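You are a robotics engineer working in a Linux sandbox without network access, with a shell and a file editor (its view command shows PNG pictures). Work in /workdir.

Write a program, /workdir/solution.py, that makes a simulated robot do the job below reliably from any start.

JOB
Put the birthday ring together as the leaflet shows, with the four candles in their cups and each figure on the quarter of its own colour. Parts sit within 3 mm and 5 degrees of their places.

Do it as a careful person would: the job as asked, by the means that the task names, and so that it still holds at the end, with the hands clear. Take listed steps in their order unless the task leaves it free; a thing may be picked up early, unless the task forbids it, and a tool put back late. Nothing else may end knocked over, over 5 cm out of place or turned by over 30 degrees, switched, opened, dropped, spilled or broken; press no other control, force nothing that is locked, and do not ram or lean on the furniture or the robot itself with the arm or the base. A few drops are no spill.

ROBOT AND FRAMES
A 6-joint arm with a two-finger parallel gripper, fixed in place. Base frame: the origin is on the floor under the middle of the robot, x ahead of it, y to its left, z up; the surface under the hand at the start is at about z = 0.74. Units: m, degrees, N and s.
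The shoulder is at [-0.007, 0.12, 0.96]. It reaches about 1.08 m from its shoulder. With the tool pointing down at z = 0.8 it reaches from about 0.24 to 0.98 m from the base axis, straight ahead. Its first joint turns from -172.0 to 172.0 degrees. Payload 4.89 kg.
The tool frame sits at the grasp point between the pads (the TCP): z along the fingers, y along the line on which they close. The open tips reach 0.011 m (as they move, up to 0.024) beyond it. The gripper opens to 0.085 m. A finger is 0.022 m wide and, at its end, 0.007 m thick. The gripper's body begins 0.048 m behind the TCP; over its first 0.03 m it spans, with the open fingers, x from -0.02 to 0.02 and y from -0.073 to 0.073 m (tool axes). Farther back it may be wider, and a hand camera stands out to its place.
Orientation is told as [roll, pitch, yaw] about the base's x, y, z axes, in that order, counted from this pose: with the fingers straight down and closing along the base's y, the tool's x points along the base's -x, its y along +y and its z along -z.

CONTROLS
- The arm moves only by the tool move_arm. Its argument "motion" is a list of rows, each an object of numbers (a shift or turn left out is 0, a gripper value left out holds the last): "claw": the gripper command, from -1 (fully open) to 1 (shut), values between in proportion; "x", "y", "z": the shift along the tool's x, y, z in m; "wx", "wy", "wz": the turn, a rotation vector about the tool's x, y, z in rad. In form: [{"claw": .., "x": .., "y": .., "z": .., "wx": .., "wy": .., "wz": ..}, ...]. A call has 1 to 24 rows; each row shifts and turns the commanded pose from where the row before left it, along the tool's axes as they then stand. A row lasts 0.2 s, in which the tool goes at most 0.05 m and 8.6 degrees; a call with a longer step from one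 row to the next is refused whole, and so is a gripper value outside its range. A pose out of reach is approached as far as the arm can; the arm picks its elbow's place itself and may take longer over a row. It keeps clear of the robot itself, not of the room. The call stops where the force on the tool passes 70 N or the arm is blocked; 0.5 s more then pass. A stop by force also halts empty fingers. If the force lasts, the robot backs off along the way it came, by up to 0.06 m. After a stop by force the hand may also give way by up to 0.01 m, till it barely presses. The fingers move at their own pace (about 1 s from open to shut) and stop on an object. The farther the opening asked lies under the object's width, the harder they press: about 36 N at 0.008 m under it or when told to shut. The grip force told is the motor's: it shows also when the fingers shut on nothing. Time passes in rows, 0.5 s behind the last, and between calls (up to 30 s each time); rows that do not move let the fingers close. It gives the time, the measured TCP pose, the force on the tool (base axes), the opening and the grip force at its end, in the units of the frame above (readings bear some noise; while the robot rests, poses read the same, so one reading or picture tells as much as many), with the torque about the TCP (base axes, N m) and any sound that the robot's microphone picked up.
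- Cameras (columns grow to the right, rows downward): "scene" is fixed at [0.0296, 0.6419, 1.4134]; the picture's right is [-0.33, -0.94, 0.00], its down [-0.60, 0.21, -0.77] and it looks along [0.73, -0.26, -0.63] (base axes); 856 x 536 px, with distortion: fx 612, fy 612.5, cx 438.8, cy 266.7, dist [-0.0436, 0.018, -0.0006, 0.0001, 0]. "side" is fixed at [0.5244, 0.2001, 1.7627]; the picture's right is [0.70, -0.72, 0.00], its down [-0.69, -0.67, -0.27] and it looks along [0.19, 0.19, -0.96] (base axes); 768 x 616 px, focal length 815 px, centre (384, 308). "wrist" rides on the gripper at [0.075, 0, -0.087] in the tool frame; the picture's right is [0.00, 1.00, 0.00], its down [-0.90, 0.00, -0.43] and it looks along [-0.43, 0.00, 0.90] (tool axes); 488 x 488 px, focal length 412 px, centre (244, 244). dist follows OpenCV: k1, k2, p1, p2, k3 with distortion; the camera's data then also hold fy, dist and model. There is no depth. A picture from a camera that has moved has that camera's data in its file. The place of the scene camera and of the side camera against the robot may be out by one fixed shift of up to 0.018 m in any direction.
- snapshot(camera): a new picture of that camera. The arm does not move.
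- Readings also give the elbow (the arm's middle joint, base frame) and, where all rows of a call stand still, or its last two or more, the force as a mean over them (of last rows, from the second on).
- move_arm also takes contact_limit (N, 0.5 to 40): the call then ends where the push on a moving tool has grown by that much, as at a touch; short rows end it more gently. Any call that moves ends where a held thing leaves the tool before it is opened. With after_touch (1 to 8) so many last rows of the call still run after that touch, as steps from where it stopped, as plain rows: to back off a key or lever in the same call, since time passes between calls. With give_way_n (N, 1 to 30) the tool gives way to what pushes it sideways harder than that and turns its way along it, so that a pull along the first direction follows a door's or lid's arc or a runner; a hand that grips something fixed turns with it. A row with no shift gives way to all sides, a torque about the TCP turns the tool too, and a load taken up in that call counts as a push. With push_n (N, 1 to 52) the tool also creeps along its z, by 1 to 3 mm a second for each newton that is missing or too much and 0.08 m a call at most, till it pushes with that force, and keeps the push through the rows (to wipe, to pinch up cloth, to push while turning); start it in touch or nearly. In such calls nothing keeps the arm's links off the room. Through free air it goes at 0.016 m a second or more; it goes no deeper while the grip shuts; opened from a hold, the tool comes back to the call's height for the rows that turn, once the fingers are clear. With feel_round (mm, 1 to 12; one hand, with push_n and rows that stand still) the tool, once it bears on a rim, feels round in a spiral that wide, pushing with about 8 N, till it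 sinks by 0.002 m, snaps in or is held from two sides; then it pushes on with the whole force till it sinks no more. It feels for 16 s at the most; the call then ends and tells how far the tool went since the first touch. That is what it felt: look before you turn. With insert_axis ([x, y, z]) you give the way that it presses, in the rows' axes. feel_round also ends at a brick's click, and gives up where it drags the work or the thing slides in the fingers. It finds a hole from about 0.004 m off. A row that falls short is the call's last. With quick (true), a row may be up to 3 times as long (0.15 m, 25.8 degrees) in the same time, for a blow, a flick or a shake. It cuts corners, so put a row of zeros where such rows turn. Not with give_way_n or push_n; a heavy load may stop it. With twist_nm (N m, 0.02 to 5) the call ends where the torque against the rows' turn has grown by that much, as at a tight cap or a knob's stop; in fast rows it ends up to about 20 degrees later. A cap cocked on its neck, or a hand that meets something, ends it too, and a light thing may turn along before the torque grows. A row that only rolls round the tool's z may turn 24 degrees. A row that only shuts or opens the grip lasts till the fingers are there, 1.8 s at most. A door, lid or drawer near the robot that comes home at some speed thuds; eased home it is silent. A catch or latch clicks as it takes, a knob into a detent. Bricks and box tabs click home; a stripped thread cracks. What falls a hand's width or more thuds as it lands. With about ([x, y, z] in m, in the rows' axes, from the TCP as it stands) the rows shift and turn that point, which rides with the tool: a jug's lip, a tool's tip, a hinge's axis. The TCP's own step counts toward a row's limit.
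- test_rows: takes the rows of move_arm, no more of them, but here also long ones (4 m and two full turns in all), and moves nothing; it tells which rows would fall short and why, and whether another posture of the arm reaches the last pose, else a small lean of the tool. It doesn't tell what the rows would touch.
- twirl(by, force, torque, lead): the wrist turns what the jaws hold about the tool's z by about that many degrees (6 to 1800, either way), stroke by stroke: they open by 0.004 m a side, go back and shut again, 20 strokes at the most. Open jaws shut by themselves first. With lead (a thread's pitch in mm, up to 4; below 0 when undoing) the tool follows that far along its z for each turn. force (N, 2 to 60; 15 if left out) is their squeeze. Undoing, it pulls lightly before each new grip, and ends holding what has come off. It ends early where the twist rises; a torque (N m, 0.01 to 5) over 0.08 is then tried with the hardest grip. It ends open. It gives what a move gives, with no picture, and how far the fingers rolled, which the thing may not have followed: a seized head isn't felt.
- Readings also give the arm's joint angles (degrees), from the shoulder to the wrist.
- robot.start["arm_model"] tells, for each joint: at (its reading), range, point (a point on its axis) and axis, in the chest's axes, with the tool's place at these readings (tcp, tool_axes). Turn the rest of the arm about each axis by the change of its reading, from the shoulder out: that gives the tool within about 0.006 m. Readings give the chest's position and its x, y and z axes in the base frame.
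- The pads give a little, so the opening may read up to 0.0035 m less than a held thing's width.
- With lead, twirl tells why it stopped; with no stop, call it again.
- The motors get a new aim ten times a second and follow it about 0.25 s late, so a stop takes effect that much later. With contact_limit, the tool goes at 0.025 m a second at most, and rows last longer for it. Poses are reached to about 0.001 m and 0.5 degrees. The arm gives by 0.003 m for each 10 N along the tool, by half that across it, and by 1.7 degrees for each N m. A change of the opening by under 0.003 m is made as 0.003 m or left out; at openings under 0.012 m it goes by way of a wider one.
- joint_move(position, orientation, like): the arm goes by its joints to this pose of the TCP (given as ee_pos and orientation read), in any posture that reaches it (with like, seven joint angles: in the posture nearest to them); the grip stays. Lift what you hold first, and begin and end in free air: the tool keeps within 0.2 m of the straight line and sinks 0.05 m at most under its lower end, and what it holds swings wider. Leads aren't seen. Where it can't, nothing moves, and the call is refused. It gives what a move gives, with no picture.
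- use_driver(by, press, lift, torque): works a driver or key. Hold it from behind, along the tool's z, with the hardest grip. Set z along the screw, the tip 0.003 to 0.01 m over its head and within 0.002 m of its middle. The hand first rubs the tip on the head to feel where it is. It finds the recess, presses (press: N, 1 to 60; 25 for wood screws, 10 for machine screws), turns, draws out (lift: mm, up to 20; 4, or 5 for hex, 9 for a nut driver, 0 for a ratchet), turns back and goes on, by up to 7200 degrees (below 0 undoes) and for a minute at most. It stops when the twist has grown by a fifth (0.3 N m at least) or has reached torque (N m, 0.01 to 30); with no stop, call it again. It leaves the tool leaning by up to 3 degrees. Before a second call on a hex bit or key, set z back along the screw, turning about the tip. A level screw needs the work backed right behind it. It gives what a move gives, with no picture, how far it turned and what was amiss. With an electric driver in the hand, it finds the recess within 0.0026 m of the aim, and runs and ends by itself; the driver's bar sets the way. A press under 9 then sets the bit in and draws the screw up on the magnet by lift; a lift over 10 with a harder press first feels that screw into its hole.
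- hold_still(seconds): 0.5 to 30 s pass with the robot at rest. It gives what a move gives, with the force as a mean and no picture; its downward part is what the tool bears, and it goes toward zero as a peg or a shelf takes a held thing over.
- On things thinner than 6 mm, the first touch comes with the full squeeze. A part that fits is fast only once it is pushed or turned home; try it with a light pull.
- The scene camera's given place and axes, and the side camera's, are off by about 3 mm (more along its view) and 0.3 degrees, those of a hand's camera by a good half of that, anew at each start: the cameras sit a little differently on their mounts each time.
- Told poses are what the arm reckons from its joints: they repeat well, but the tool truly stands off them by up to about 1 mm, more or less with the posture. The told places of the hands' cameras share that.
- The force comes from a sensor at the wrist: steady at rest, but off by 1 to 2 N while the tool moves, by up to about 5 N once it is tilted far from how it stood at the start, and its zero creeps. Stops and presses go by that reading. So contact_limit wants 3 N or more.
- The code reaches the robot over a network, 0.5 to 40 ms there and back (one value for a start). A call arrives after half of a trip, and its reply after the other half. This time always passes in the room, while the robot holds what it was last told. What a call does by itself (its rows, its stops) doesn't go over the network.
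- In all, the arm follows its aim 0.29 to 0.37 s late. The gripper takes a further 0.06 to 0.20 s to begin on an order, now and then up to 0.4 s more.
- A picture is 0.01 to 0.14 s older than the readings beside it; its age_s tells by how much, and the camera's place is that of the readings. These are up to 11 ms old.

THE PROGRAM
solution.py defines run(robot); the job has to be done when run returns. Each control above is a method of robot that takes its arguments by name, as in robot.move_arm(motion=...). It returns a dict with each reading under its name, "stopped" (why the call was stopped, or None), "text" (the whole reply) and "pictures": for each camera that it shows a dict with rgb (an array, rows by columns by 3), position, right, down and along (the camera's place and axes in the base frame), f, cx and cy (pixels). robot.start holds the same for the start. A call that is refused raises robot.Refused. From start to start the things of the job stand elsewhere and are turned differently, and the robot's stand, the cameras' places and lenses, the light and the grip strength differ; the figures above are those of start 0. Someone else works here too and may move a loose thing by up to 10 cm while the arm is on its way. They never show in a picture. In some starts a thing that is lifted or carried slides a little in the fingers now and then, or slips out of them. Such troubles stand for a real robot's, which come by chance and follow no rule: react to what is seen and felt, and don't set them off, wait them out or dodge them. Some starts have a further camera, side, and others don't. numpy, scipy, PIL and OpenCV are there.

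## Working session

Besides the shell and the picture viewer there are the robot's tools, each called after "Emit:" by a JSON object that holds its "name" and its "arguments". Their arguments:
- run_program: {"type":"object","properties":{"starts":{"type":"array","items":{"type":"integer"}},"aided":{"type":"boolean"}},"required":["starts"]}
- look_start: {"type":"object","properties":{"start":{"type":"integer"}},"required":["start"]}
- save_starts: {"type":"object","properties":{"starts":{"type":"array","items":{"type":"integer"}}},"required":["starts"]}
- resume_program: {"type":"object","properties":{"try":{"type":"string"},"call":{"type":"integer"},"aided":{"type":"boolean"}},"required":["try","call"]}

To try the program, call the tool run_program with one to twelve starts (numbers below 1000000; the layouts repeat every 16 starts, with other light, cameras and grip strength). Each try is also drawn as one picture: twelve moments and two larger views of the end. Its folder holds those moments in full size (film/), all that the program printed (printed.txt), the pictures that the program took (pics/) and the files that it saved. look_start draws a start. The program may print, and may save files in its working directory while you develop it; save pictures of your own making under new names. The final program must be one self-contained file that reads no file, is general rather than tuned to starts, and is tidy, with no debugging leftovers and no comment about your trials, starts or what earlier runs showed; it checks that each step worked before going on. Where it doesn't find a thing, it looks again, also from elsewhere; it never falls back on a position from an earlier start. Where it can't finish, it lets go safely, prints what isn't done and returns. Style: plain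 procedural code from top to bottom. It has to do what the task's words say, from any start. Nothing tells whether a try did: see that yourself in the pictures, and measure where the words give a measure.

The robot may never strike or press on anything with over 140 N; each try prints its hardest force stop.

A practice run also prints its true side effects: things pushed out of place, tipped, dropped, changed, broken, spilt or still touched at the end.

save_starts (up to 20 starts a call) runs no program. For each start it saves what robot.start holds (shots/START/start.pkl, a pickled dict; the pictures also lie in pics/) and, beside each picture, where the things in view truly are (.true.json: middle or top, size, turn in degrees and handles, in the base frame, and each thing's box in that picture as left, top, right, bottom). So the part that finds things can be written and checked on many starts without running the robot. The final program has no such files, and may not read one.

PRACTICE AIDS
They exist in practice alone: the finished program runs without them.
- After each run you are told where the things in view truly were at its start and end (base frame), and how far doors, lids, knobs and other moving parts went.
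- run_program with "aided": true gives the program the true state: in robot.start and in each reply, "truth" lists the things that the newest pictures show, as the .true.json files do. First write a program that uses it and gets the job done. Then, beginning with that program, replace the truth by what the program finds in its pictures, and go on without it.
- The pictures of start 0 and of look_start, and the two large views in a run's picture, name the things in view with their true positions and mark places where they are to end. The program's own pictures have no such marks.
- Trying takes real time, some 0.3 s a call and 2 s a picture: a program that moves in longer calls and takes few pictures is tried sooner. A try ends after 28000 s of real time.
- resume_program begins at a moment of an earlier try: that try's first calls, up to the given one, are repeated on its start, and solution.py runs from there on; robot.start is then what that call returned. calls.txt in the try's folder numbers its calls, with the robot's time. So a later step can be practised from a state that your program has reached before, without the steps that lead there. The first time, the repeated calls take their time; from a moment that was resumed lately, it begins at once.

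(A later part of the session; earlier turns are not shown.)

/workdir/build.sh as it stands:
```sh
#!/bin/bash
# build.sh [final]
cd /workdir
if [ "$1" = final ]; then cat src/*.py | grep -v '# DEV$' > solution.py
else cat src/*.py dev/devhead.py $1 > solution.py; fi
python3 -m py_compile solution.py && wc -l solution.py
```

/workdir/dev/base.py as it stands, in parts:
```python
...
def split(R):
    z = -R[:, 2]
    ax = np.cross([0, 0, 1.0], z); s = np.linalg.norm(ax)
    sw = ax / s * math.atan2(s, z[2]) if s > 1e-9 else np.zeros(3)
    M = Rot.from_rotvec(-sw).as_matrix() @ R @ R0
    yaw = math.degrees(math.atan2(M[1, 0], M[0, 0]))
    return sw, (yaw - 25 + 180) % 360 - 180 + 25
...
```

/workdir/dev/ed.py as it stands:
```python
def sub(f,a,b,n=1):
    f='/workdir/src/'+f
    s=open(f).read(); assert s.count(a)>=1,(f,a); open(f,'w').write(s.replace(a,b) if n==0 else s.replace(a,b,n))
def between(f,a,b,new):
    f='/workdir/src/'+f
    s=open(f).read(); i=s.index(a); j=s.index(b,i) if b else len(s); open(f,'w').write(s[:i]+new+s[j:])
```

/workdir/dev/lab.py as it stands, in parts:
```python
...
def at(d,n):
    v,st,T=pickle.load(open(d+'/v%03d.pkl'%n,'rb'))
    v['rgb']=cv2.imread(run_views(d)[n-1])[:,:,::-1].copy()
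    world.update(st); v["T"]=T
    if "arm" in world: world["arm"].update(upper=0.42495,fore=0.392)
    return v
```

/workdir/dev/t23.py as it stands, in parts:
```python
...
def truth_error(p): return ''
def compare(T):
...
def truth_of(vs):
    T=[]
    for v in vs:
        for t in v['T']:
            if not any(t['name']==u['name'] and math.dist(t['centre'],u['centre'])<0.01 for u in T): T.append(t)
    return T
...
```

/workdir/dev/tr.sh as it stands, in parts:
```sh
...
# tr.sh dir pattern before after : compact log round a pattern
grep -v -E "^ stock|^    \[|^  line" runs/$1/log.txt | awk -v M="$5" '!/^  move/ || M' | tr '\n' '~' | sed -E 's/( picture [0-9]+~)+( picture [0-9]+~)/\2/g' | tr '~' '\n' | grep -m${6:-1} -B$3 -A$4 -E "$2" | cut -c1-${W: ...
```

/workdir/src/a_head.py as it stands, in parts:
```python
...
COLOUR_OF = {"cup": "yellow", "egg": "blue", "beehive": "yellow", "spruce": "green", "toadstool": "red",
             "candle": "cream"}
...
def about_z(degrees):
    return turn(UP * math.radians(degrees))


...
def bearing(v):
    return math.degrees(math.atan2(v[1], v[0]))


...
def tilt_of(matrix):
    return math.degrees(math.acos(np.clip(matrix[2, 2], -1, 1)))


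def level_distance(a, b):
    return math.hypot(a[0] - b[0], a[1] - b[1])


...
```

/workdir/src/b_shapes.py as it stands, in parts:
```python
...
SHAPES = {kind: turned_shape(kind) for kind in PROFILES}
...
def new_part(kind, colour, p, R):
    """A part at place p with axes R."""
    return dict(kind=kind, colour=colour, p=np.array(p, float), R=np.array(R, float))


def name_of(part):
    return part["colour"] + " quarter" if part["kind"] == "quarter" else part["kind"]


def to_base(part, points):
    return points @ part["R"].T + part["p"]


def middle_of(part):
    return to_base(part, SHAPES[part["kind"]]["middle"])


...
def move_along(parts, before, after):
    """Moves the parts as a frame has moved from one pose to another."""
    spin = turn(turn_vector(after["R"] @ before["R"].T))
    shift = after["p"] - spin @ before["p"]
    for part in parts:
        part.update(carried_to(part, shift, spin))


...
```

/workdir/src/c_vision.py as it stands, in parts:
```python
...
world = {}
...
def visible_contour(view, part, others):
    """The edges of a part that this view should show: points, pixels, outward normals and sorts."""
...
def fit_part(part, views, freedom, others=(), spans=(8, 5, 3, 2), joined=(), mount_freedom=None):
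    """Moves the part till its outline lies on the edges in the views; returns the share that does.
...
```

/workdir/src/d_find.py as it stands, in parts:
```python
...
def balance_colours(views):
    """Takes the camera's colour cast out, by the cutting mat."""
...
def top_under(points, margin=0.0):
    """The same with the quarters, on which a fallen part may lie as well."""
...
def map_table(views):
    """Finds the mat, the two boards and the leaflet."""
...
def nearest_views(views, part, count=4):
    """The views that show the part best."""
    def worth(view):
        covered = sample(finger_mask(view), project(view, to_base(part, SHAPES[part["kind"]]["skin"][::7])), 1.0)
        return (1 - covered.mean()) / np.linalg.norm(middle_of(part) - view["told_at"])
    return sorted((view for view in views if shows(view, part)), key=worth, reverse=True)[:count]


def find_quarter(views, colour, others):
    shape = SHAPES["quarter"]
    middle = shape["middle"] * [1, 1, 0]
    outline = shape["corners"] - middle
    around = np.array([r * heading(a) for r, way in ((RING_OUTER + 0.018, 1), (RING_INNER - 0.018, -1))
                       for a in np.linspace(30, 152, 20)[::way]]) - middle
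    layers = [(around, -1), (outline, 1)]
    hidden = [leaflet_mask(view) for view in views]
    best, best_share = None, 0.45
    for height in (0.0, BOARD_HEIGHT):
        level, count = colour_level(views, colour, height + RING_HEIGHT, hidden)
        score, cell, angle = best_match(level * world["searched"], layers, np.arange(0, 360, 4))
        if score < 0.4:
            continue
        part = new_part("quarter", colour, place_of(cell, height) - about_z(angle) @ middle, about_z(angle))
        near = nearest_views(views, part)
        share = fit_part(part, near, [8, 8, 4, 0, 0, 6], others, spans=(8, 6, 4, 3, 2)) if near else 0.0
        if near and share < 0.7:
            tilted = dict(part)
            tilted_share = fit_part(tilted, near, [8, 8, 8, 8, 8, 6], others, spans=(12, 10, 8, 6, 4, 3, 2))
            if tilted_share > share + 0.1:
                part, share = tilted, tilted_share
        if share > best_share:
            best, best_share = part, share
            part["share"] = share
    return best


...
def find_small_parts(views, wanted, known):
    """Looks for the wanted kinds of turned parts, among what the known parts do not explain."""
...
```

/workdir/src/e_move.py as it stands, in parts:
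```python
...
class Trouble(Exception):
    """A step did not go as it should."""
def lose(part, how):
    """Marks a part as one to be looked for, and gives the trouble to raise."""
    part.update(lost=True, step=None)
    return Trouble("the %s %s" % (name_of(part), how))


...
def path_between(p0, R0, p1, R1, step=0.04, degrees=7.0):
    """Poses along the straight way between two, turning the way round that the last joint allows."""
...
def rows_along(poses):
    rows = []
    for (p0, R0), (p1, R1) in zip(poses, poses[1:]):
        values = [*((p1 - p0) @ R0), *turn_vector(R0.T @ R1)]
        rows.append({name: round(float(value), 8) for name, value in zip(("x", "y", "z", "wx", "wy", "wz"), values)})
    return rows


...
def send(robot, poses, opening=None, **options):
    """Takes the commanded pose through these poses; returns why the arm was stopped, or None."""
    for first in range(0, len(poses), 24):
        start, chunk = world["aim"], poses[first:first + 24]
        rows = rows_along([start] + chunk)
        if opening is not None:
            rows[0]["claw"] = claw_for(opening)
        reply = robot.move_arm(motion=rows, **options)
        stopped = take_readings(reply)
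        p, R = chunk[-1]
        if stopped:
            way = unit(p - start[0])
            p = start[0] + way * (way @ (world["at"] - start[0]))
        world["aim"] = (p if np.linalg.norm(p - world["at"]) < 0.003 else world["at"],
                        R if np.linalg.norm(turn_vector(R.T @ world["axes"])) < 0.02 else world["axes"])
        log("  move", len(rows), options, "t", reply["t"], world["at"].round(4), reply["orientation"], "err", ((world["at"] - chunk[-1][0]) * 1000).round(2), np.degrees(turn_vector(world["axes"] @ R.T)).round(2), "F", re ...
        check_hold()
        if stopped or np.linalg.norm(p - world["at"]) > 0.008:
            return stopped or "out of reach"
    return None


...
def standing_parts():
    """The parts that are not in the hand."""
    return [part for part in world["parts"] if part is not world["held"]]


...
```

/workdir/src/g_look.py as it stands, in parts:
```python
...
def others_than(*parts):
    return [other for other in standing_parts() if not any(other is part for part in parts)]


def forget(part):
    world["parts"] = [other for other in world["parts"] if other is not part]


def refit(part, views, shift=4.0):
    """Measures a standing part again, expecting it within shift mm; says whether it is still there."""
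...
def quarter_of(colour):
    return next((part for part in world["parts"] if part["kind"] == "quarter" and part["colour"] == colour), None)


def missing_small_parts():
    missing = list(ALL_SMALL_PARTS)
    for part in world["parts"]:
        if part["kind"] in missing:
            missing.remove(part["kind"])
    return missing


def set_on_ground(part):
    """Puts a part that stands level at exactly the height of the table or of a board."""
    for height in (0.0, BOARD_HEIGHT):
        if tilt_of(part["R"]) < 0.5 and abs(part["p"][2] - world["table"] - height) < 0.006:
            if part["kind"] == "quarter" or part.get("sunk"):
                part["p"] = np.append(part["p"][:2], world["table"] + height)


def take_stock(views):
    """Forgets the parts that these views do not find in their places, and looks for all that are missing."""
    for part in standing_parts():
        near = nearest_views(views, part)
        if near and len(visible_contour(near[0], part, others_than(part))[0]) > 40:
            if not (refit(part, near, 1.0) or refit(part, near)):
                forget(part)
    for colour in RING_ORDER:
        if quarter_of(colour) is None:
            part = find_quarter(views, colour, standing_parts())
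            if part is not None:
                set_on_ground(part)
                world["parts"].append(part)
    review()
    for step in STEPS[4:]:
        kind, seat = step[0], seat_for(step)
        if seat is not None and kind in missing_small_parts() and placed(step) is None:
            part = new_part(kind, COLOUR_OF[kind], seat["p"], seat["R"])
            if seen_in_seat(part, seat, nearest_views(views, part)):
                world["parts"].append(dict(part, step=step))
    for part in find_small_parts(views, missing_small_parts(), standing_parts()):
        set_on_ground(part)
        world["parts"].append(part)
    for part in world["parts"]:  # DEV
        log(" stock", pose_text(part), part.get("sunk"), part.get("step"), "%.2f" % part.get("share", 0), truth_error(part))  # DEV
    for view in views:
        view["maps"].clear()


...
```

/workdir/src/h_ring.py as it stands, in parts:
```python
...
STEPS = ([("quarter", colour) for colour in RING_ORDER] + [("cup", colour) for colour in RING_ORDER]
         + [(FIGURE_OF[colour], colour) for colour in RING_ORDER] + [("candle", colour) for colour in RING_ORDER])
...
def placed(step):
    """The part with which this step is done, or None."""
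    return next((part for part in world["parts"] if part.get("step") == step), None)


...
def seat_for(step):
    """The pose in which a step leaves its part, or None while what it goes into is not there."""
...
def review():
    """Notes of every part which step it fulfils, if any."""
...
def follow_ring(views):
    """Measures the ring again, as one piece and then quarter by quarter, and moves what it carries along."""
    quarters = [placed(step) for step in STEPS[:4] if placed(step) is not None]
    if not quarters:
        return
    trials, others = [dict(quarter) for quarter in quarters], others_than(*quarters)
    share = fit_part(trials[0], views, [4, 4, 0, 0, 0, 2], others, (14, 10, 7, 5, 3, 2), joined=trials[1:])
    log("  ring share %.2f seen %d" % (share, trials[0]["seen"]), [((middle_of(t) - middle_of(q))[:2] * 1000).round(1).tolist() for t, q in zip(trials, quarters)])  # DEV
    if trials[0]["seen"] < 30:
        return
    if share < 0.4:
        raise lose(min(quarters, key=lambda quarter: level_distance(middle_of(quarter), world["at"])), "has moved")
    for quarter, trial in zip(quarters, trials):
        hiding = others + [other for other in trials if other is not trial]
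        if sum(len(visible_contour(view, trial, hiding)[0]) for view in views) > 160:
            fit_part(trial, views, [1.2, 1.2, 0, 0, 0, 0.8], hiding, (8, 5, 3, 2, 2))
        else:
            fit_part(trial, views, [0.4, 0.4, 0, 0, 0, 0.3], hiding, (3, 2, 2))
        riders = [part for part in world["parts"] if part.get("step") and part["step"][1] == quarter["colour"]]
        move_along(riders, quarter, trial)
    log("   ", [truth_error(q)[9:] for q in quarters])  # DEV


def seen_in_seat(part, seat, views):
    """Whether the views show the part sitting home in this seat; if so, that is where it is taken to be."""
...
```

Emit:
{"name": "run_program", "arguments": {"starts": [200,201,204,205,203,210], "aided": true}}

```text
start 200: the program ran to its end; ended at 1449 s after 934 calls; force stops 0; side effects: none; picture: runs/019_start200/film.png
truly, at the start (base frame, m): ring quarter middle [0.739, 0.412, 0.751], turned -42.0 degrees; candle cup middle [0.461, 0.443, 0.758], turned -45.0 degrees; birthday candle middle [0.727, 0.179, 0.794], turned -43.0 degrees; wooden toadstool middle [0.651, 0.028, 0.755], turned 86.0 degrees; ring quarter middle [0.432, 0.594, 0.77], turned -45.0 degrees; candle cup middle [0.506, 0.488, 0.758], turned -45.0 degrees; birthday candle middle [0.77, 0.226, 0.794], turned -43.0 degrees; wooden beehive middle [0.342, 0.568, 0.771], turned -45.0 degrees; ring quarter middle [0.912, 0.191, 0.77], turned -43.0 degrees; candle cup middle [0.552, 0.533, 0.758], turned -45.0 degrees; birthday candle middle [0.813, 0.273, 0.794], turned -43.0 degrees; wooden spruce middle [0.853, 0.068, 0.782], turned -43.0 degrees; ring quarter middle [0.495, 0.658, 0.77], turned -45.0 degrees; candle cup middle [0.597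, 0.578, 0.758], turned -45.0 degrees; birthday candle middle [0.857, 0.32, 0.794], turned -43.0 degrees; wooden egg middle [0.402, 0.508, 0.772], turned -45.0 degrees
truly, at the end (base frame, m): ring quarter middle [0.613, 0.331, 0.751], turned -53.0 degrees; candle cup middle [0.461, 0.443, 0.758], turned -45.0 degrees; birthday candle middle [0.727, 0.179, 0.794], turned -43.0 degrees; wooden toadstool middle [0.651, 0.028, 0.755], turned 86.0 degrees; ring quarter middle [0.173, 0.513, 0.751], turned 62.0 degrees; candle cup middle [0.506, 0.488, 0.758], turned -45.0 degrees; birthday candle middle [0.77, 0.226, 0.794], turned -43.0 degrees; wooden beehive middle [0.342, 0.568, 0.771], turned -45.0 degrees; ring quarter middle [0.597, 0.353, 0.773], turned 92.0 degrees; candle cup middle [0.552, 0.533, 0.758], turned -45.0 degrees; birthday candle middle [0.813, 0.273, 0.794], turned -43.0 degrees; wooden spruce middle [0.853, 0.068, 0.782], turned -43.0 degrees; ring quarter middle [0.495, 0.658, 0.77], turned -45.0 degrees; candle cup middle [0.597, 0.578, 0.758], turned -45.0 degrees; birthday candle middle [0.857, 0.32, 0.794], turned -43.0 degrees; wooden egg middle [0.402, 0.508, 0.772], turned -45.0 degrees
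DROP ('quarter', 'red') 7 10
Trouble: the red quarter slipped out of the fingers.
DROP ('quarter', 'green') 24 32
Trouble: the green quarter slipped out of the fingers.
Trouble: the red quarter has moved.
Trouble: the arm did not get through: out of reach.
Trouble: there was no part in sight for the red quarter.
Trouble: there was no part in sight for the red quarter.
Trouble: there was no part in sight for the red quarter.
Trouble: there was no part in sight for the red quarter.
Trouble: there was no part in sight for the red quarter.
Trouble: there was no part in sight for the red quarter.
Trouble: there was no part in sight for the red quarter.
Trouble: there was no part in sight for the red quarter.
Trouble: there was no part in sight for the red quarter.
Not done: the red quarter, the yellow quarter, the green quarter, the blue quarter, the cup on the red quarter, the cup on the yellow quarter, the cup on the green quarter, the cup on the blue quarter, the toadstool on the red quarter, the beehive on the yellow quarter, the spruce on the green quarter, the egg on the blue quarter, the candle on the red quarter, the candle on the yellow quarter, the candle on the green quarter, the candle on the blue quarter.

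start 201: the program ran to its end; ended at 1201 s after 675 calls; force stops 0; side effects: none; picture: runs/019_start201/film.png
truly, at the start (base frame, m): ring quarter middle [0.772, 0.427, 0.751], turned -56.0 degrees; candle cup middle [0.532, 0.443, 0.758], turned -45.0 degrees; birthday candle middle [0.796, 0.178, 0.794], turned -45.0 degrees; wooden toadstool middle [0.854, 0.126, 0.773], turned -45.0 degrees; ring quarter middle [0.502, 0.594, 0.77], turned -45.0 degrees; candle cup middle [0.577, 0.488, 0.758], turned -45.0 degrees; birthday candle middle [0.841, 0.223, 0.794], turned -45.0 degrees; wooden beehive middle [0.412, 0.568, 0.771], turned -45.0 degrees; ring quarter middle [0.982, 0.183, 0.77], turned -45.0 degrees; candle cup middle [0.622, 0.533, 0.758], turned -45.0 degrees; birthday candle middle [0.887, 0.269, 0.794], turned -45.0 degrees; wooden spruce middle [0.918, 0.062, 0.782], turned -45.0 degrees; ring quarter middle [0.566, 0.658, 0.77], turned -45.0 degrees; candle cup middle [0.708, 0.619, 0.753], turned -39.0 degrees; birthday candle middle [0.932, 0.314, 0.794], turned -45.0 degrees; wooden egg middle [0.472, 0.508, 0.772], turned -45.0 degrees
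truly, at the end (base frame, m): ring quarter middle [0.661, 0.296, 0.751], turned -61.0 degrees; candle cup middle [0.6, 0.168, 0.761], turned 5.0 degrees; birthday candle middle [0.499, 0.248, 0.801], turned -54.0 degrees; wooden toadstool middle [0.647, 0.327, 0.776], turned 171.0 degrees; ring quarter middle [0.551, 0.328, 0.751], turned 28.0 degrees; candle cup middle [0.5, 0.248, 0.761], turned -105.0 degrees; birthday candle middle [0.681, 0.267, 0.801], turned -55.0 degrees; wooden beehive middle [0.52, 0.315, 0.774], turned 95.0 degrees; ring quarter middle [0.519, 0.219, 0.751], turned 119.0 degrees; candle cup middle [0.581, 0.347, 0.761], turned -174.0 degrees; birthday candle middle [0.58, 0.347, 0.801], turned -144.0 degrees; wooden spruce middle [0.533, 0.187, 0.785], turned 6.0 degrees; ring quarter middle [0.629, 0.186, 0.751], turned -152.0 degrees; candle cup middle [0.68, 0.267, 0.761], turned -62.0 degrees; birthday candle middle [0.6, 0.168, 0.801], turned 36.0 degrees; wooden egg middle [0.661, 0.2, 0.776], turned 51.0 degrees
DROP ('quarter', 'red') 0 11
Trouble: the red quarter slipped out of the fingers.
DROP ('quarter', 'green') 0 35
Trouble: the green quarter slipped out of the fingers.
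SHIFT ('beehive', 'yellow') [ 0.004 -0.042  0.   ]
Trouble: the yellow quarter has moved.
The ring is finished.

start 204: the program ran to its end; ended at 1021 s after 560 calls; force stops 0; side effects: none; picture: runs/019_start204/film.png
truly, at the start (base frame, m): ring quarter middle [0.777, 0.42, 0.751], turned -30.0 degrees; candle cup middle [0.567, 0.407, 0.758], turned -45.0 degrees; birthday candle middle [0.832, 0.143, 0.794], turned -45.0 degrees; wooden toadstool middle [0.751, -0.018, 0.755], turned -17.0 degrees; ring quarter middle [0.538, 0.559, 0.77], turned -45.0 degrees; candle cup middle [0.612, 0.452, 0.758], turned -45.0 degrees; birthday candle middle [0.877, 0.188, 0.794], turned -45.0 degrees; wooden beehive middle [0.448, 0.532, 0.771], turned -45.0 degrees; ring quarter middle [1.017, 0.147, 0.77], turned -45.0 degrees; candle cup middle [0.658, 0.498, 0.758], turned -45.0 degrees; birthday candle middle [0.922, 0.233, 0.794], turned -45.0 degrees; wooden spruce middle [0.953, 0.027, 0.782], turned -45.0 degrees; ring quarter middle [0.601, 0.623, 0.77], turned -45.0 degrees; candle cup middle [0.703, 0.543, 0.758], turned -45.0 degrees; birthday candle middle [0.967, 0.279, 0.794], turned -45.0 degrees; wooden egg middle [0.508, 0.472, 0.772], turned -45.0 degrees
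truly, at the end (base frame, m): ring quarter middle [0.68, 0.27, 0.751], turned -44.0 degrees; candle cup middle [0.707, 0.248, 0.761], turned 129.0 degrees; birthday candle middle [0.587, 0.293, 0.801], turned -126.0 degrees; wooden toadstool middle [0.657, 0.295, 0.776], turned -144.0 degrees; ring quarter middle [0.565, 0.267, 0.751], turned 47.0 degrees; candle cup middle [0.587, 0.294, 0.761], turned -141.0 degrees; birthday candle middle [0.707, 0.247, 0.801], turned 143.0 degrees; wooden beehive middle [0.539, 0.244, 0.774], turned -111.0 degrees; ring quarter middle [0.568, 0.152, 0.751], turned 136.0 degrees; candle cup middle [0.541, 0.174, 0.761], turned -50.0 degrees; birthday candle middle [0.542, 0.174, 0.801], turned -36.0 degrees; wooden spruce middle [0.591, 0.126, 0.785], turned 24.0 degrees; ring quarter middle [0.683, 0.155, 0.751], turned -134.0 degrees; candle cup middle [0.661, 0.128, 0.761], turned 22.0 degrees; birthday candle middle [0.662, 0.128, 0.801], turned 53.0 degrees; wooden egg middle [0.709, 0.178, 0.776], turned 68.0 degrees
DROP ('quarter', 'red') 8 11
Trouble: the red quarter slipped out of the fingers.
SHIFT ('quarter', 'yellow') [ 0.042 -0.028  0.   ]
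Trouble: the red quarter has moved.
DROP ('quarter', 'green') 4 33
Trouble: the green quarter slipped out of the fingers.
The ring is finished.

start 205: the program ran to its end; ended at 958 s after 547 calls; force stops 0; side effects: none; picture: runs/019_start205/film.png
truly, at the start (base frame, m): ring quarter middle [0.665, 0.473, 0.751], turned -60.0 degrees; candle cup middle [0.421, 0.483, 0.758], turned -47.0 degrees; birthday candle middle [0.693, 0.21, 0.794], turned -46.0 degrees; wooden toadstool middle [0.75, 0.156, 0.773], turned -46.0 degrees; ring quarter middle [0.397, 0.636, 0.77], turned -47.0 degrees; candle cup middle [0.468, 0.526, 0.758], turned -47.0 degrees; birthday candle middle [0.739, 0.254, 0.794], turned -46.0 degrees; wooden beehive middle [0.306, 0.613, 0.771], turned -47.0 degrees; ring quarter middle [0.879, 0.211, 0.77], turned -46.0 degrees; candle cup middle [0.515, 0.57, 0.758], turned -47.0 degrees; birthday candle middle [0.785, 0.299, 0.794], turned -46.0 degrees; wooden spruce middle [0.813, 0.092, 0.782], turned -46.0 degrees; ring quarter middle [0.464, 0.697, 0.77], turned -47.0 degrees; candle cup middle [0.562, 0.613, 0.758], turned -47.0 degrees; birthday candle middle [0.831, 0.343, 0.794], turned -46.0 degrees; wooden egg middle [0.364, 0.55, 0.772], turned -47.0 degrees
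truly, at the end (base frame, m): ring quarter middle [0.591, 0.36, 0.751], turned -66.0 degrees; candle cup middle [0.519, 0.238, 0.761], turned -3.0 degrees; birthday candle middle [0.607, 0.331, 0.801], turned 121.0 degrees; wooden toadstool middle [0.579, 0.393, 0.776], turned 166.0 degrees; ring quarter middle [0.484, 0.402, 0.751], turned 23.0 degrees; candle cup middle [0.425, 0.326, 0.761], turned -91.0 degrees; birthday candle middle [0.514, 0.418, 0.801], turned -154.0 degrees; wooden beehive middle [0.451, 0.391, 0.774], turned -152.0 degrees; ring quarter middle [0.442, 0.296, 0.751], turned 114.0 degrees; candle cup middle [0.514, 0.418, 0.761], turned 178.0 degrees; birthday candle middle [0.426, 0.326, 0.801], turned -60.0 degrees; wooden spruce middle [0.454, 0.263, 0.785], turned -1.0 degrees; ring quarter middle [0.549, 0.254, 0.751], turned -157.0 degrees; candle cup middle [0.607, 0.33, 0.761], turned 82.0 degrees; birthday candle middle [0.519, 0.239, 0.801], turned 16.0 degrees; wooden egg middle [0.582, 0.266, 0.776], turned 29.0 degrees
DROP ('quarter', 'red') 0 8
Trouble: the red quarter slipped out of the fingers.
SHIFT ('quarter', 'green') [-0.013 -0.042  0.   ]
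Trouble: the yellow quarter has moved.
DROP ('quarter', 'blue') 15 21
Trouble: the blue quarter slipped out of the fingers.
The ring is finished.

start 203: the program ran to its end; ended at 1664 s after 876 calls; force stops 0; side effects: none; picture: runs/019_start203/film.png
truly, at the start (base frame, m): ring quarter middle [0.693, 0.532, 0.751], turned -54.0 degrees; candle cup middle [0.457, 0.512, 0.758], turned -42.0 degrees; birthday candle middle [0.721, 0.247, 0.794], turned -48.0 degrees; wooden toadstool middle [0.777, 0.193, 0.773], turned -48.0 degrees; ring quarter middle [0.419, 0.662, 0.77], turned -42.0 degrees; candle cup middle [0.5, 0.56, 0.758], turned -42.0 degrees; birthday candle middle [0.768, 0.291, 0.794], turned -48.0 degrees; wooden beehive middle [0.331, 0.631, 0.771], turned -42.0 degrees; ring quarter middle [0.907, 0.244, 0.77], turned -48.0 degrees; candle cup middle [0.542, 0.608, 0.758], turned -42.0 degrees; birthday candle middle [0.816, 0.334, 0.794], turned -48.0 degrees; wooden spruce middle [0.837, 0.126, 0.782], turned -48.0 degrees; ring quarter middle [0.479, 0.729, 0.77], turned -42.0 degrees; candle cup middle [0.632, 0.662, 0.754], turned -142.0 degrees; birthday candle middle [0.863, 0.377, 0.794], turned -48.0 degrees; wooden egg middle [0.394, 0.574, 0.772], turned -42.0 degrees
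truly, at the end (base frame, m): ring quarter middle [0.585, 0.358, 0.751], turned -54.0 degrees; candle cup middle [0.541, 0.221, 0.761], turned -146.0 degrees; birthday candle middle [0.608, 0.331, 0.801], turned -65.0 degrees; wooden toadstool middle [0.566, 0.387, 0.776], turned 175.0 degrees; ring quarter middle [0.472, 0.374, 0.751], turned 37.0 degrees; candle cup middle [0.498, 0.397, 0.761], turned -161.0 degrees; birthday candle middle [0.499, 0.397, 0.801], turned 102.0 degrees; wooden beehive middle [0.443, 0.356, 0.774], turned -134.0 degrees; ring quarter middle [0.455, 0.261, 0.751], turned 126.0 degrees; candle cup middle [0.433, 0.287, 0.761], turned -73.0 degrees; birthday candle middle [0.433, 0.287, 0.801], turned -48.0 degrees; wooden spruce middle [0.474, 0.232, 0.785], turned -4.0 degrees; ring quarter middle [0.568, 0.244, 0.751], turned -144.0 degrees; candle cup middle [0.608, 0.331, 0.761], turned -177.0 degrees; birthday candle middle [0.541, 0.221, 0.801], turned 24.0 degrees; wooden egg middle [0.597, 0.262, 0.776], turned 152.0 degrees
DROP ('quarter', 'yellow') 2 18
Trouble: the yellow quarter slipped out of the fingers.
DROP ('quarter', 'green') 4 32
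Trouble: the green quarter slipped out of the fingers.
SHIFT ('candle', 'green') [ 0.004 -0.028  0.   ]
Trouble: the green quarter has moved.
Trouble: the arm did not get through: out of reach.
Trouble: the cup is not where it was.
Trouble: the yellow quarter has moved.
Trouble: the candle did not go home.
Trouble: the yellow quarter has moved.
Trouble: the candle is not where it was.
Trouble: the candle does not sit home.
The ring is finished.

start 210: the program ran to its end; ended at 1939 s after 1091 calls; force stops 0; side effects: none; picture: runs/019_start210/film.png
truly, at the start (base frame, m): ring quarter middle [0.609, 0.462, 0.751], turned -67.0 degrees; candle cup middle [0.39, 0.443, 0.758], turned -45.0 degrees; birthday candle middle [0.639, 0.187, 0.794], turned -45.0 degrees; wooden toadstool middle [0.697, 0.134, 0.773], turned -45.0 degrees; ring quarter middle [0.361, 0.594, 0.77], turned -45.0 degrees; candle cup middle [0.436, 0.488, 0.758], turned -45.0 degrees; birthday candle middle [0.685, 0.232, 0.794], turned -45.0 degrees; wooden beehive middle [0.271, 0.568, 0.771], turned -45.0 degrees; ring quarter middle [0.825, 0.19, 0.77], turned -45.0 degrees; candle cup middle [0.481, 0.533, 0.758], turned -45.0 degrees; birthday candle middle [0.73, 0.277, 0.794], turned -45.0 degrees; wooden spruce middle [0.571, 0.132, 0.777], turned -89.0 degrees; ring quarter middle [0.425, 0.658, 0.77], turned -45.0 degrees; candle cup middle [0.526, 0.578, 0.758], turned -45.0 degrees; birthday candle middle [0.776, 0.321, 0.794], turned -45.0 degrees; wooden egg middle [0.331, 0.508, 0.772], turned -45.0 degrees
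truly, at the end (base frame, m): ring quarter middle [0.582, 0.441, 0.751], turned -42.0 degrees; candle cup middle [0.568, 0.299, 0.761], turned 26.0 degrees; birthday candle middle [0.547, 0.425, 0.761], turned 50.0 degrees; wooden toadstool middle [0.557, 0.466, 0.776], turned 16.0 degrees; ring quarter middle [0.468, 0.434, 0.751], turned 48.0 degrees; candle cup middle [0.448, 0.341, 0.761], turned -64.0 degrees; birthday candle middle [0.489, 0.462, 0.801], turned -124.0 degrees; wooden beehive middle [0.443, 0.41, 0.774], turned -124.0 degrees; ring quarter middle [0.475, 0.32, 0.751], turned 139.0 degrees; candle cup middle [0.489, 0.462, 0.761], turned -154.0 degrees; birthday candle middle [0.731, 0.277, 0.794], turned 104.0 degrees; wooden spruce middle [0.499, 0.295, 0.785], turned -32.0 degrees; ring quarter middle [0.589, 0.327, 0.751], turned -131.0 degrees; candle cup middle [0.586, 0.422, 0.777], turned 76.0 degrees; birthday candle middle [0.776, 0.322, 0.794], turned -45.0 degrees; wooden egg middle [0.613, 0.351, 0.776], turned 57.0 degrees
Trouble: the red quarter did not come between the fingers.
DROP ('quarter', 'red') 4 6
Trouble: the red quarter slipped out of the fingers.
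DROP ('quarter', 'green') 21 28
Trouble: the green quarter slipped out of the fingers.
SHIFT ('candle', 'green') [-0.034 -0.023  0.   ]
Trouble: the green quarter has moved.
Trouble: the blue quarter is not seen in the fingers.
Trouble: the blue quarter is not seen in the fingers.
Trouble: the blue quarter is not seen in the fingers.
Trouble: the blue quarter is not seen in the fingers.
Trouble: the blue quarter did not go home.
Trouble: the blue quarter did not go home.
Trouble: the cup is not where it was.
Trouble: the cup is not where it was.
Trouble: the cup is not where it was.
Trouble: the cup is not where it was.
Trouble: the cup is not where it was.
Trouble: the cup is not where it was.
Trouble: the cup is not where it was.
Not done: the cup on the red quarter, the candle on the red quarter, the candle on the green quarter, the candle on the blue quarter.
```

```bash
cd /workdir; grep -h "SET chord" runs/019*/log.txt | paste -sd' '; awk '/^SHIFT/{f=1} f' runs/019_start210/log.txt | grep -vE "^  move|^    \[|^  line" | tr '\n' '~' | sed -E 's/( picture [0-9]+~)+( picture [0-9]+~)/\2/g' | tr '~' '\n' | sed -E 's/ tilt 0 yaw [-0-9.]+//; s/ tilt 0.0//' | head -48 | cut -c1-170
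```

```text
SET chord 1.55 [-0.05, -0.6] SET chord -0.82 [0.47, 0.48] SET chord 1.78 [0.76, -0.41] SET chord -0.05 [-0.62, -0.07] SET chord -0.77 [-0.64, 0.12] SET chord -0.23 [-0.05, 0.26] SET chord -0.23 [-0.06, 0.34] SET chord -0.51 [-0.25, 0.41]
SHIFT ('candle', 'green') [-0.03443674 -0.02279618  0.        ]
 picture 147
  in hand candle kept 0.65 seen 94 [ 1.1  0.2 76.7] [ 0.09 -0.01 -0.  ] TRUE err [ 1.1  0.3 -0.2] | free 0.99 [ 2.53 -0.18 73.48] [ 0.31 -1.37  0.01] apart 2.2 
  ring share 0.03 seen 586 [[2.3, -0.3], [3.5, 1.2], [2.1, 2.4], [0.9, 0.9]]
TROUBLE the green quarter has moved 811.8
 picture 151
  refit yellow quarter p [0.4865 0.3095 0.74  ] yaw 5.45 share 0.14 seen 357 moved [0.03 0.01 0.  ] TRUE err [-25.2 -21.4   0. ]
  refit yellow quarter p [0.4887 0.3104 0.74  ] yaw 6.36 share 0.16 seen 344 moved [0.84 0.83 0.  ] TRUE err [-24.2 -20.6   0. ]
  refit blue quarter p [0.4877 0.3092 0.74  ] yaw -174.52 share 0.04 seen 599 moved [0.04 0.04 0.  ] TRUE err [-40.7 -23.9  -0. ]
  refit blue quarter p [0.4856 0.3101 0.74  ] yaw -173.67 share 0.04 seen 604 moved [-0.71  1.04 -0.  ] TRUE err [-41.5 -22.9  -0. ]
  refit beehive p [0.4443 0.3891 0.762 ] yaw -108.62 share 0.22 seen 223 moved [0.07 0.23 0.  ] TRUE err [-24.7 -17.9  -0.4]
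  refit beehive p [0.442  0.3877 0.762 ] yaw -108.64 share 0.27 seen 216 moved [-2.24 -1.21 -0.  ] TRUE err [-27.  -19.3  -0.4]
  refit cup p [0.5126 0.3958 0.762 ] yaw -98.46 share 0.11 seen 228 moved [-0.04  0.06  0.  ] TRUE err [-24.4 -25.2  -0. ]
  refit cup p [0.5129 0.3969 0.762 ] yaw -98.47 share 0.16 seen 243 moved [0.2  1.17 0.  ] TRUE err [-24.1 -24.1  -0. ]
  refit cup p [0.4008 0.336  0.762 ] yaw -92.77 share 0.00 seen 233 moved [0. 0. 0.] TRUE err [-30.2 -13.   -0.1]
  refit cup p [0.403  0.3381 0.762 ] yaw -92.74 share 0.01 seen 227 moved [2.27 2.09 0.  ] TRUE err [-28.  -10.9  -0.1]
  refit cup p [0.4609 0.2233 0.762 ] yaw -108.68 share 0.00 seen 392 moved [0. 0. 0.] TRUE err [-41.1 -19.7  -0.1]
  refit cup p [0.4609 0.2233 0.762 ] yaw -108.68 share 0.00 seen 392 moved [0. 0. 0.] TRUE err [-41.1 -19.7  -0.1]
  refit spruce p [0.4076 0.2674 0.762 ] yaw -90.43 share 0.07 seen 438 moved [0.07 0.03 0.  ] TRUE err [-37.4 -14.6   0.6]
  refit spruce p [0.4041 0.267  0.762 ] yaw -90.30 share 0.06 seen 414 moved [-3.45 -0.35 -0.  ] TRUE err [-40.9 -15.    0.6]
  refit egg p [0.5292 0.2301 0.762 ] yaw -85.63 share 0.08 seen 332 moved [-0.58  0.23 -0.  ] TRUE err [-41.8 -25.9  -0.4]
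  refit egg p [0.5307 0.2353 0.762 ] yaw -85.87 share 0.19 seen 297 moved [0.97 5.41 0.  ] TRUE err [-40.3 -20.7  -0.4]
  refit candle p [0.5127 0.3954 0.766 ] yaw -96.62 share 0.07 seen 338 moved [ 0.15 -0.17  0.  ] TRUE err [-24.3 -25.6   0. ]
  refit candle p [0.511  0.3999 0.766 ] yaw -94.87 share 0.18 seen 258 moved [-1.55  4.35 -0.  ] TRUE err [-26.  -21.1   0. ]
  refit red quarter p [0.4873 0.3089 0.74  ] yaw -84.30 share 0.04 seen 72 moved [-0. -0. -0.] TRUE err [-32.6 -31.1   0. ]
  refit red quarter p [0.4873 0.3087 0.74  ] yaw -84.19 share 0.04 seen 72 moved [-0.08 -0.08 -0.  ] TRUE err [-32.7 -31.2   0. ]
 stock toadstool p [0.5666 0.3517 0.762 ] yaw -103.78 True None 0.73 TRUE err [-29.4 -30.3   0.3]
 stock cup p [0.5736 0.283  0.762 ] yaw -99.42 True None 0.98 TRUE err [-35.4 -32.   -0.1]
 stock candle p [0.5736 0.2832 0.766 ] yaw -69.10 True None 0.93 TRUE err [-35.4 -31.8  -0. ]
 stock candle p [0.7315 0.2762 0.759 ] yaw 77.04 True None 0.97 TRUE err [ 1.5 -0.8  0. ]
 stock candle p [0.7766 0.3222 0.759 ] yaw 120.02 True None 0.93 TRUE err [0.6 0.2 0. ]
 stock yellow quarter p [0.5193 0.3325 0.74  ] yaw 11.09 None None 0.46 TRUE err [-0.2  0.5 -0. ]
 stock green quarter p [0.5199 0.3324 0.74  ] yaw 101.71 None None 0.64 TRUE err [ 0.1  0.  -0. ]
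 stock blue quarter p [0.5216 0.3318 0.74  ] yaw 173.56 None None 0.60 TRUE err [-23.4  -1.2   0. ]
 stock cup p [0.5033 0.2435 0.759 ] yaw -127.74 True None 0.97 TRUE err [ 1.3  0.5 -3. ]
 stock cup p [0.4315 0.3496 0.7624] tilt 0.8 yaw -53.70 False None 0.93 TRUE err [0.5 0.6 0.4]
 stock candle p [0.5376 0.4208 0.759 ] yaw -33.66 True None 0.67 TRUE err [ 0.6 -0.2 -7. ]
 picture 169
  refit toadstool p [0.5666 0.3516 0.762 ] yaw -103.79 share 0.05 seen 407 moved [-0.02 -0.07 -0.  ] TRUE err [-29.4 -30.4   0.3]
  refit toadstool p [0.5607 0.3485 0.762 ] yaw -103.92 share 0.14 seen 426 moved [-5.88 -3.2  -0.  ] TRUE err [-35.3 -33.5   0.3]
  refit cup p [0.5736 0.283  0.762 ] yaw -99.42 share 0.00 seen 156 moved [0. 0. 0.] TRUE err [-35.4 -32.   -0.1]
  refit cup p [0.5736 0.283  0.762 ] yaw -99.42 share 0.00 seen 180 moved [ 0. -0.  0.] TRUE err [-35.4 -32.   -0.1]
  refit candle p [0.5736 0.2832 0.766 ] yaw -69.10 share 0.00 seen 277 moved [0. 0. 0.] TRUE err [-35.4 -31.8  -0. ]
  refit candle p [0.5736 0.2832 0.766 ] yaw -69.10 share 0.00 seen 277 moved [0. 0. 0.] TRUE err [-35.4 -31.8  -0. ]
  refit candle p [0.7763 0.3213 0.759 ] yaw 120.42 share 0.97 seen 531 moved [-0.34 -0.97  0.  ] TRUE err [ 0.3 -0.7  0. ]
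  refit yellow quarter p [0.5203 0.3318 0.74  ] yaw 10.97 share 0.79 seen 721 moved [ 1.26 -0.69 -0.  ] TRUE err [ 1.  -0.2 -0. ]
  refit green quarter p [0.5202 0.3322 0.74  ] yaw 101.50 share 0.72 seen 480 moved [0.21 0.21 0.  ] TRUE err [0.3 0.2 0. ]
  refit blue quarter p [0.5211 0.3311 0.74  ] yaw 173.74 share 0.58 seen 192 moved [-0.2  -0.72 -0.  ] TRUE err [-23.7  -1.9  -0. ]
```

```bash
cd /workdir && f(){ awk "/^$2/{f=1} f" runs/$1/log.txt | grep -vE "^  move|^    \[|^  line|(refit|stock) (cup|candle|egg|beehive|spruce|toadstool)" | tr '\n' '~' | sed -E 's/( picture [0-9]+~)+( picture [0-9]+~)/\2/g' | tr '~' '\n' | sed -E 's/ tilt 0 yaw [-0-9.]+//; s/ tilt 0.0//' | head -$3 | cut -c1-160; }; f 019_start200 "DROP ..quarter., .green" 36; grep -B2 -h "did not get through" runs/019_start20[03]/log.txt | cut -c1-330
```

```text
DROP ('quarter', 'green') 24 32 [0.57  0.35  0.893]
TROUBLE the green quarter slipped out of the fingers 256.0
 picture 56
  refit yellow quarter p [0.5496 0.2838 0.74  ] yaw 37.55 share 0.87 seen 1204 moved [ 0.14 -0.09  0.  ] TRUE err [0.5 0.6 0. ]
  refit blue quarter p [0.4382 0.6021 0.759 ] yaw -45.16 share 0.97 seen 306 moved [-0.04  0.14  0.  ] TRUE err [0.3 0.9 0. ]
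  refit red quarter p [0.5495 0.2836 0.74  ] yaw -52.71 share 0.34 seen 861 moved [ 0.17 -0.08  0.  ] TRUE err [0.6 1.4 0. ]
  refit red quarter p [0.5495 0.2836 0.74  ] yaw -52.71 share 0.33 seen 864 moved [ 0.17 -0.09  0.  ] TRUE err [0.6 1.4 0. ]
 stock yellow quarter p [0.5496 0.2838 0.74  ] yaw 37.55 False None 0.95 TRUE err [0.5 0.6 0. ]
 stock blue quarter p [0.4382 0.6021 0.759 ] yaw -45.16 None None 0.97 TRUE err [0.3 0.9 0. ]
 stock green quarter p [0.6589 0.3638 0.759 ] tilt 0.4 yaw 98.74 None None 0.84 TRUE err [ 0.2  0.6 -3.6]
 picture 74
  refit yellow quarter p [0.5496 0.2841 0.74  ] yaw 37.58 share 1.00 seen 261 moved [0.01 0.24 0.  ] TRUE err [0.5 0.9 0. ]
  refit blue quarter p [0.4386 0.6016 0.759 ] yaw -44.87 share 0.99 seen 1052 moved [ 0.06 -0.21  0.  ] TRUE err [0.4 0.7 0. ]
  refit green quarter p [0.6593 0.3633 0.759 ] tilt 0.4 yaw 98.50 share 0.59 seen 970 moved [ 0.34 -0.21  0.  ] TRUE err [ 0.6  0.4 -3.6]
 stock yellow quarter p [0.5496 0.2841 0.74  ] yaw 37.58 False None 0.95 TRUE err [0.5 0.9 0. ]
 stock blue quarter p [0.4386 0.6016 0.759 ] yaw -44.87 None None 0.97 TRUE err [0.4 0.7 0. ]
 stock green quarter p [0.6593 0.3633 0.759 ] tilt 0.4 yaw 98.50 None None 0.84 TRUE err [ 0.6  0.4 -3.6]
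 picture 101
  refit yellow quarter p [0.5496 0.284  0.74  ] yaw 37.53 share 1.00 seen 886 moved [ 0.   -0.05  0.  ] TRUE err [0.5 0.8 0. ]
  refit blue quarter p [0.4386 0.6021 0.759 ] yaw -44.95 share 0.98 seen 1185 moved [0.13 0.39 0.  ] TRUE err [0.5 1.1 0. ]
  refit green quarter p [0.6598 0.3641 0.759 ] tilt 0.4 yaw 98.53 share 0.67 seen 1143 moved [0.56 0.81 0.  ] TRUE err [ 1.1  1.2 -3.6]
 stock yellow quarter p [0.5496 0.284  0.74  ] yaw 37.53 False None 0.95 TRUE err [0.5 0.8 0. ]
 stock blue quarter p [0.4386 0.6021 0.759 ] yaw -44.95 None None 0.97 TRUE err [0.5 1.1 0. ]
 stock green quarter p [0.6598 0.3641 0.759 ] tilt 0.4 yaw 98.53 None None 0.84 TRUE err [ 1.1  1.2 -3.6]
 stock red quarter p [0.5491 0.2829 0.7399] tilt 0.6 yaw -71.87 None ('quarter', 'red') 0.50 TRUE err [ 12.5 -23.1   0.5]
STEP ('quarter', 'yellow') yellow quarter p [0.5496 0.284  0.74  ] yaw 37.53 cost 0.54 (0, 0, 98) True seat [0.5491 0.2829 0.74  ] time 413.1 18
 picture 102
  refit yellow quarter p [0.5496 0.2839 0.74  ] yaw 37.61 share 0.99 seen 259 moved [-0.06 -0.18  0.  ] TRUE err [0.5 0.6 0. ]
 picture 103
  refit yellow quarter p [0.5495 0.2839 0.74  ] yaw 37.57 share 0.97 seen 422 moved [-0.06  0.05  0.  ] TRUE err [0.4 0.7 0. ]
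  gripped [ -8.37 -27.01  24.26] 0.0511
 picture 104
  in hand yellow quarter kept 0.96 seen 116 [ -8.52 -26.63  24.26] [-0.    0.04  0.26] TRUE err [0.3 0.4 0.6] | free 0.98 [ -8.52 -26.7   24.19] [0.21 0.11 0.25
  ring share 0.28 seen 57 [[-0.2, 0.1]]
TROUBLE the red quarter has moved 431.2
 picture 108
 stock yellow quarter p [0.2448 0.476  0.74  ] tilt 0.0 yaw 62.12 None None 1.00 TRUE err [ 0.6  0.6 -0. ] tilt 0 yaw 62.0
  move 24 {} t 684.2 [0.4649 0.0632 1.0063] [0.6, -3.9, 0.0] err [-7.49 -2.85 -3.75] [ 0.6   0.1  -0.46] F [-0.8, -1.4, -0.7] [0.19, -0.1, 0.02] w 0.0851 0.0 
TROUBLE the arm did not get through: out of reach 684.2
--
 stock candle p [0.4961 0.3988 0.759 ] tilt 0.0 yaw 59.71 True None 0.87 TRUE err [ 0.1 -2.2 -7. ] tilt 0 yaw -139.0
  move 24 {} t 979.5 [0.7305 0.4366 0.8791] [-0.2, -3.0, 22.4] err [-4.16 -6.98  0.76] [-0.19 -0.09 -0.71] F [0.3, -0.1, -0.1] [0.01, 0.08, 0.02] w 0.0115 29.0 
TROUBLE the arm did not get through: out of reach 979.5
```

```bash
cd /workdir && python3 - <<'E'
exec(open('/workdir/dev/ed.py').read())
between('e_move.py','''    for first in range(0, len(poses), 24):''','''        rows = rows_along([start] + chunk)''','''    while poses:
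        start = world["aim"]
        poses = path_between(*start, *poses[0], 0.045, 8.0)[1:-1] + poses
        chunk, poses = poses[:24], poses[24:]
''')
sub('e_move.py','''world["at"]) > 0.008:
            return stopped or''','''world["at"]) > (0.03 if poses else 0.008):
            return stopped or''')
between('d_find.py','''        near = nearest_views(views, part)
        share = fit_part(part, near, [8, 8, 4, 0, 0, 6]''','''        if share > best_share:
            best, best_share = part, share
            part["share"]''','''        near = nearest_views(views, part)
        share = fit_part(part, near, [8, 8, 4, 0, 0, 6], others, spans=(8, 6, 4, 3, 2))
        for along, tilt in ((0, 8), (8, 0), (-8, 0), (16, 0), (-16, 0)):
            if share < 0.8:
                trial = dict(part, R=part["R"] @ about_z(along))
                trial_share = fit_part(trial, near, [8, 8, 6, tilt, tilt, 6], others, spans=(12, 10, 8, 6, 4, 3, 2))
                if trial_share > share + (0.1 if tilt else 0.03):
                    part, share = trial, trial_share
''')
between('g_look.py','def set_on_ground(part):','''    for part in find_small_parts(''','''def add_part(part):
    """Notes a part that was found; if it stands level, at exactly the height of what it stands on."""
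    if tilt_of(part["R"]) < 0.5 and (part["kind"] == "quarter" or part.get("sunk")):
        tops = top_under(to_base(part, SHAPES[part["kind"]]["skin"]))
        top = min([world["table"], *tops], key=lambda top: abs(top - part["p"][2]))
        if abs(top - part["p"][2]) < 0.006:
            part["p"] = np.append(part["p"][:2], top)
    world["parts"].append(part)


def find_ring(views):
    """Finds the ring again as one piece with all that it carries, wherever it may have been pushed."""
    members = [part for part in standing_parts() if part.get("step")]
    quarters = [part for part in members if part["kind"] == "quarter"]
    near = nearest_views(views, new_part("cup", "yellow", quarters[0]["p"], np.eye(3))) if quarters else []
    best, best_share = members, 0.45
    for k, quarter in enumerate(quarters[:1] + quarters):
        if not near or best_share > 0.7:
            break
        found = find_quarter(views, quarter["colour"], []) if k else quarter
        if found is not None:
            trials = [dict(member) for member in members]
            move_along(trials, quarter, dict(p=np.append(found["p"][:2], world["table"]), R=about_z(bearing(found["R"][:, 0]))))
            share = fit_part(trials[0], near, [6, 6, 0, 0, 0, 8], others_than(*members), (14, 10, 7, 5, 3, 2), trials[1:])
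            log("  find ring", k, "%.2f" % share, truth_error(trials[0]))  # DEV
            if share > best_share:
                best, best_share = trials, share
    for member, trial in zip(members, best):
        member.update(trial)


def find_missing(views, steps):
    """Looks for the missing parts of these steps in their seats, and for missing quarters anywhere."""
    for step in steps:
        kind, colour = step[0], COLOUR_OF.get(step[0], step[1])
        if quarter_of(colour) is not None if kind == "quarter" else kind not in missing_small_parts():
            continue
        seat = seat_for(step)
        if seat is not None and placed(step) is None:
            part = new_part(kind, colour, seat["p"], seat["R"])
            if seen_in_seat(part, seat, nearest_views(views, part)):
                world["parts"].append(dict(part, step=step))
                continue
        part = find_quarter(views, colour, standing_parts()) if kind == "quarter" else None
        if part is not None:
            add_part(part)


def take_stock(views):
    """Forgets the parts that these views do not find in their places, and looks for all that are missing."""
    find_missing(views, STEPS[:4])
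    find_ring(views)
    for part in standing_parts():
        near = nearest_views(views, part)
        if near and len(visible_contour(near[0], part, others_than(part))[0]) > 40:
            if not (refit(part, near, 1.0) or refit(part, near)):
                forget(part)
    find_missing(views, STEPS[:4])
    review()
    find_missing(views, STEPS[4:])
''')
sub('g_look.py','''        set_on_ground(part)
        world["parts"].append(part)
''','''        add_part(part)
''')
sub('g_look.py','''        forget(part)
        spot = np.append(middle_of(part)[:2], world["table"] + 0.02)
''','''        part["lost"] = False
        if not part.get("step"):
            forget(part)
        spot = np.append((part["p"] if part.get("step") else middle_of(part))[:2], world["table"] + 0.02)
''')
sub('h_ring.py','''        raise lose(min(quarters, key=lambda quarter: level_distance(middle_of(quarter), world["at"])), "has moved")
''','''        quarters[0]["lost"] = True
        raise Trouble("the ring has moved")
''')
E
cat > dev/t28.py <<'E'
# replay a search: t28.py dir:a-b[:keepn]  (world from picture keepn, default a)
exec(open('/workdir/dev/t23.py').read().split("if __name__")[0])
def log(*a):
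    if 'find ring' in a[0]: print(*a)
for arg in sys.argv[1:]:
    d,r,*k=arg.split(':'); a,b=map(int,r.split('-'))
    sv=[at('runs/'+d,n) for n in range(1,19)]; balance_colours(sv); map_table(sv); keep={x:world[x] for x in('on_table','searched')}; del sv
    vs=[at('runs/'+d,n) for n in range(a,b+1)]
    at('runs/'+d,int(k[0]) if k else a); world.update(keep)
    world['parts']=[p for p in world['parts'] if not p.get('lost')]
    t0=time.time(); before=len(world['parts']); take_stock(vs)
    T=truth_of(vs)
    print(arg,before,len(world['parts']),[x for x in compare(T) if not x.startswith('FALSE')],'placed',sum(p.get('step') is not None for p in world['parts']),[(name_of(p),middle_of(p).round(3),round(tilt_of(p['R'])),round(float(p.get('share',0)),2)) for p in world['parts'] if not p.get('sunk') and not p.get('step')],'%.0fs'%(time.time()-t0),flush=True)
E
n=$(grep -A3 "^SHIFT" runs/019_start203/log.txt | grep -m1 picture | awk '{print $2}'); python3 dev/t28.py 019_start210:148-151:147 019_start200:53-56 019_start203:$((n+1))-$((n+4)):$n 017_start25:$(grep -A12 "DROP ('cup" runs/017_start25/log.txt | grep -m1 picture | awk '{print $2"-"$2+3}')
```

```text
  find ring 0 0.07 
  find ring 1 0.78 
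019_start210:148-151:147 16 16 ['MISS candle [0.353, 0.266, 0.916] t0', 'MISS candle [0.318, 0.35, 0.895] t15', 'MISS candle [0.425, 0.212, 0.899] t14', 'MISS candle [0.398, 0.303, 0.928] t21'] placed 14 [] 3s
  find ring 0 0.98 
019_start200:53-56 15 16 [] placed 2 [('blue quarter', array([0.502, 0.666, 0.77 ]), 0, 0.97), ('toadstool', array([0.652, 0.029, 0.756]), 73, 0.91), ('green quarter', array([0.57 , 0.35 , 0.772]), 0, 0.84)] 1s
  find ring 0 0.08 
  find ring 2 0.83 
019_start203:164-167:163 16 16 ['MISS candle [0.403, 0.204, 0.919] t0', 'MISS candle [0.385, 0.294, 0.899] t15', 'MISS candle [0.463, 0.134, 0.9] t15', 'MISS candle [0.455, 0.229, 0.928] t20'] placed 14 [] 4s
  find ring 0 0.87 
017_start25:95-98 15 15 ['MISS cup [0.535, 0.333, 0.775] t0'] placed 6 [] 2s
```

```bash
cd /workdir && ls runs/018_start207/film | tail -5; python3 -c "
import cv2
im=cv2.imread('runs/018_start207/film.png'); print(im.shape)
h=im.shape[0]; cv2.imwrite('v/a.png',im[int(h*0.55):])"; ./build.sh dev/x_drop2.py
```

```text
07_310s.png
08_385s.png
09_475s.png
10_653s.png
11_689s.png
(1000, 1280, 3)
2037 solution.py
```

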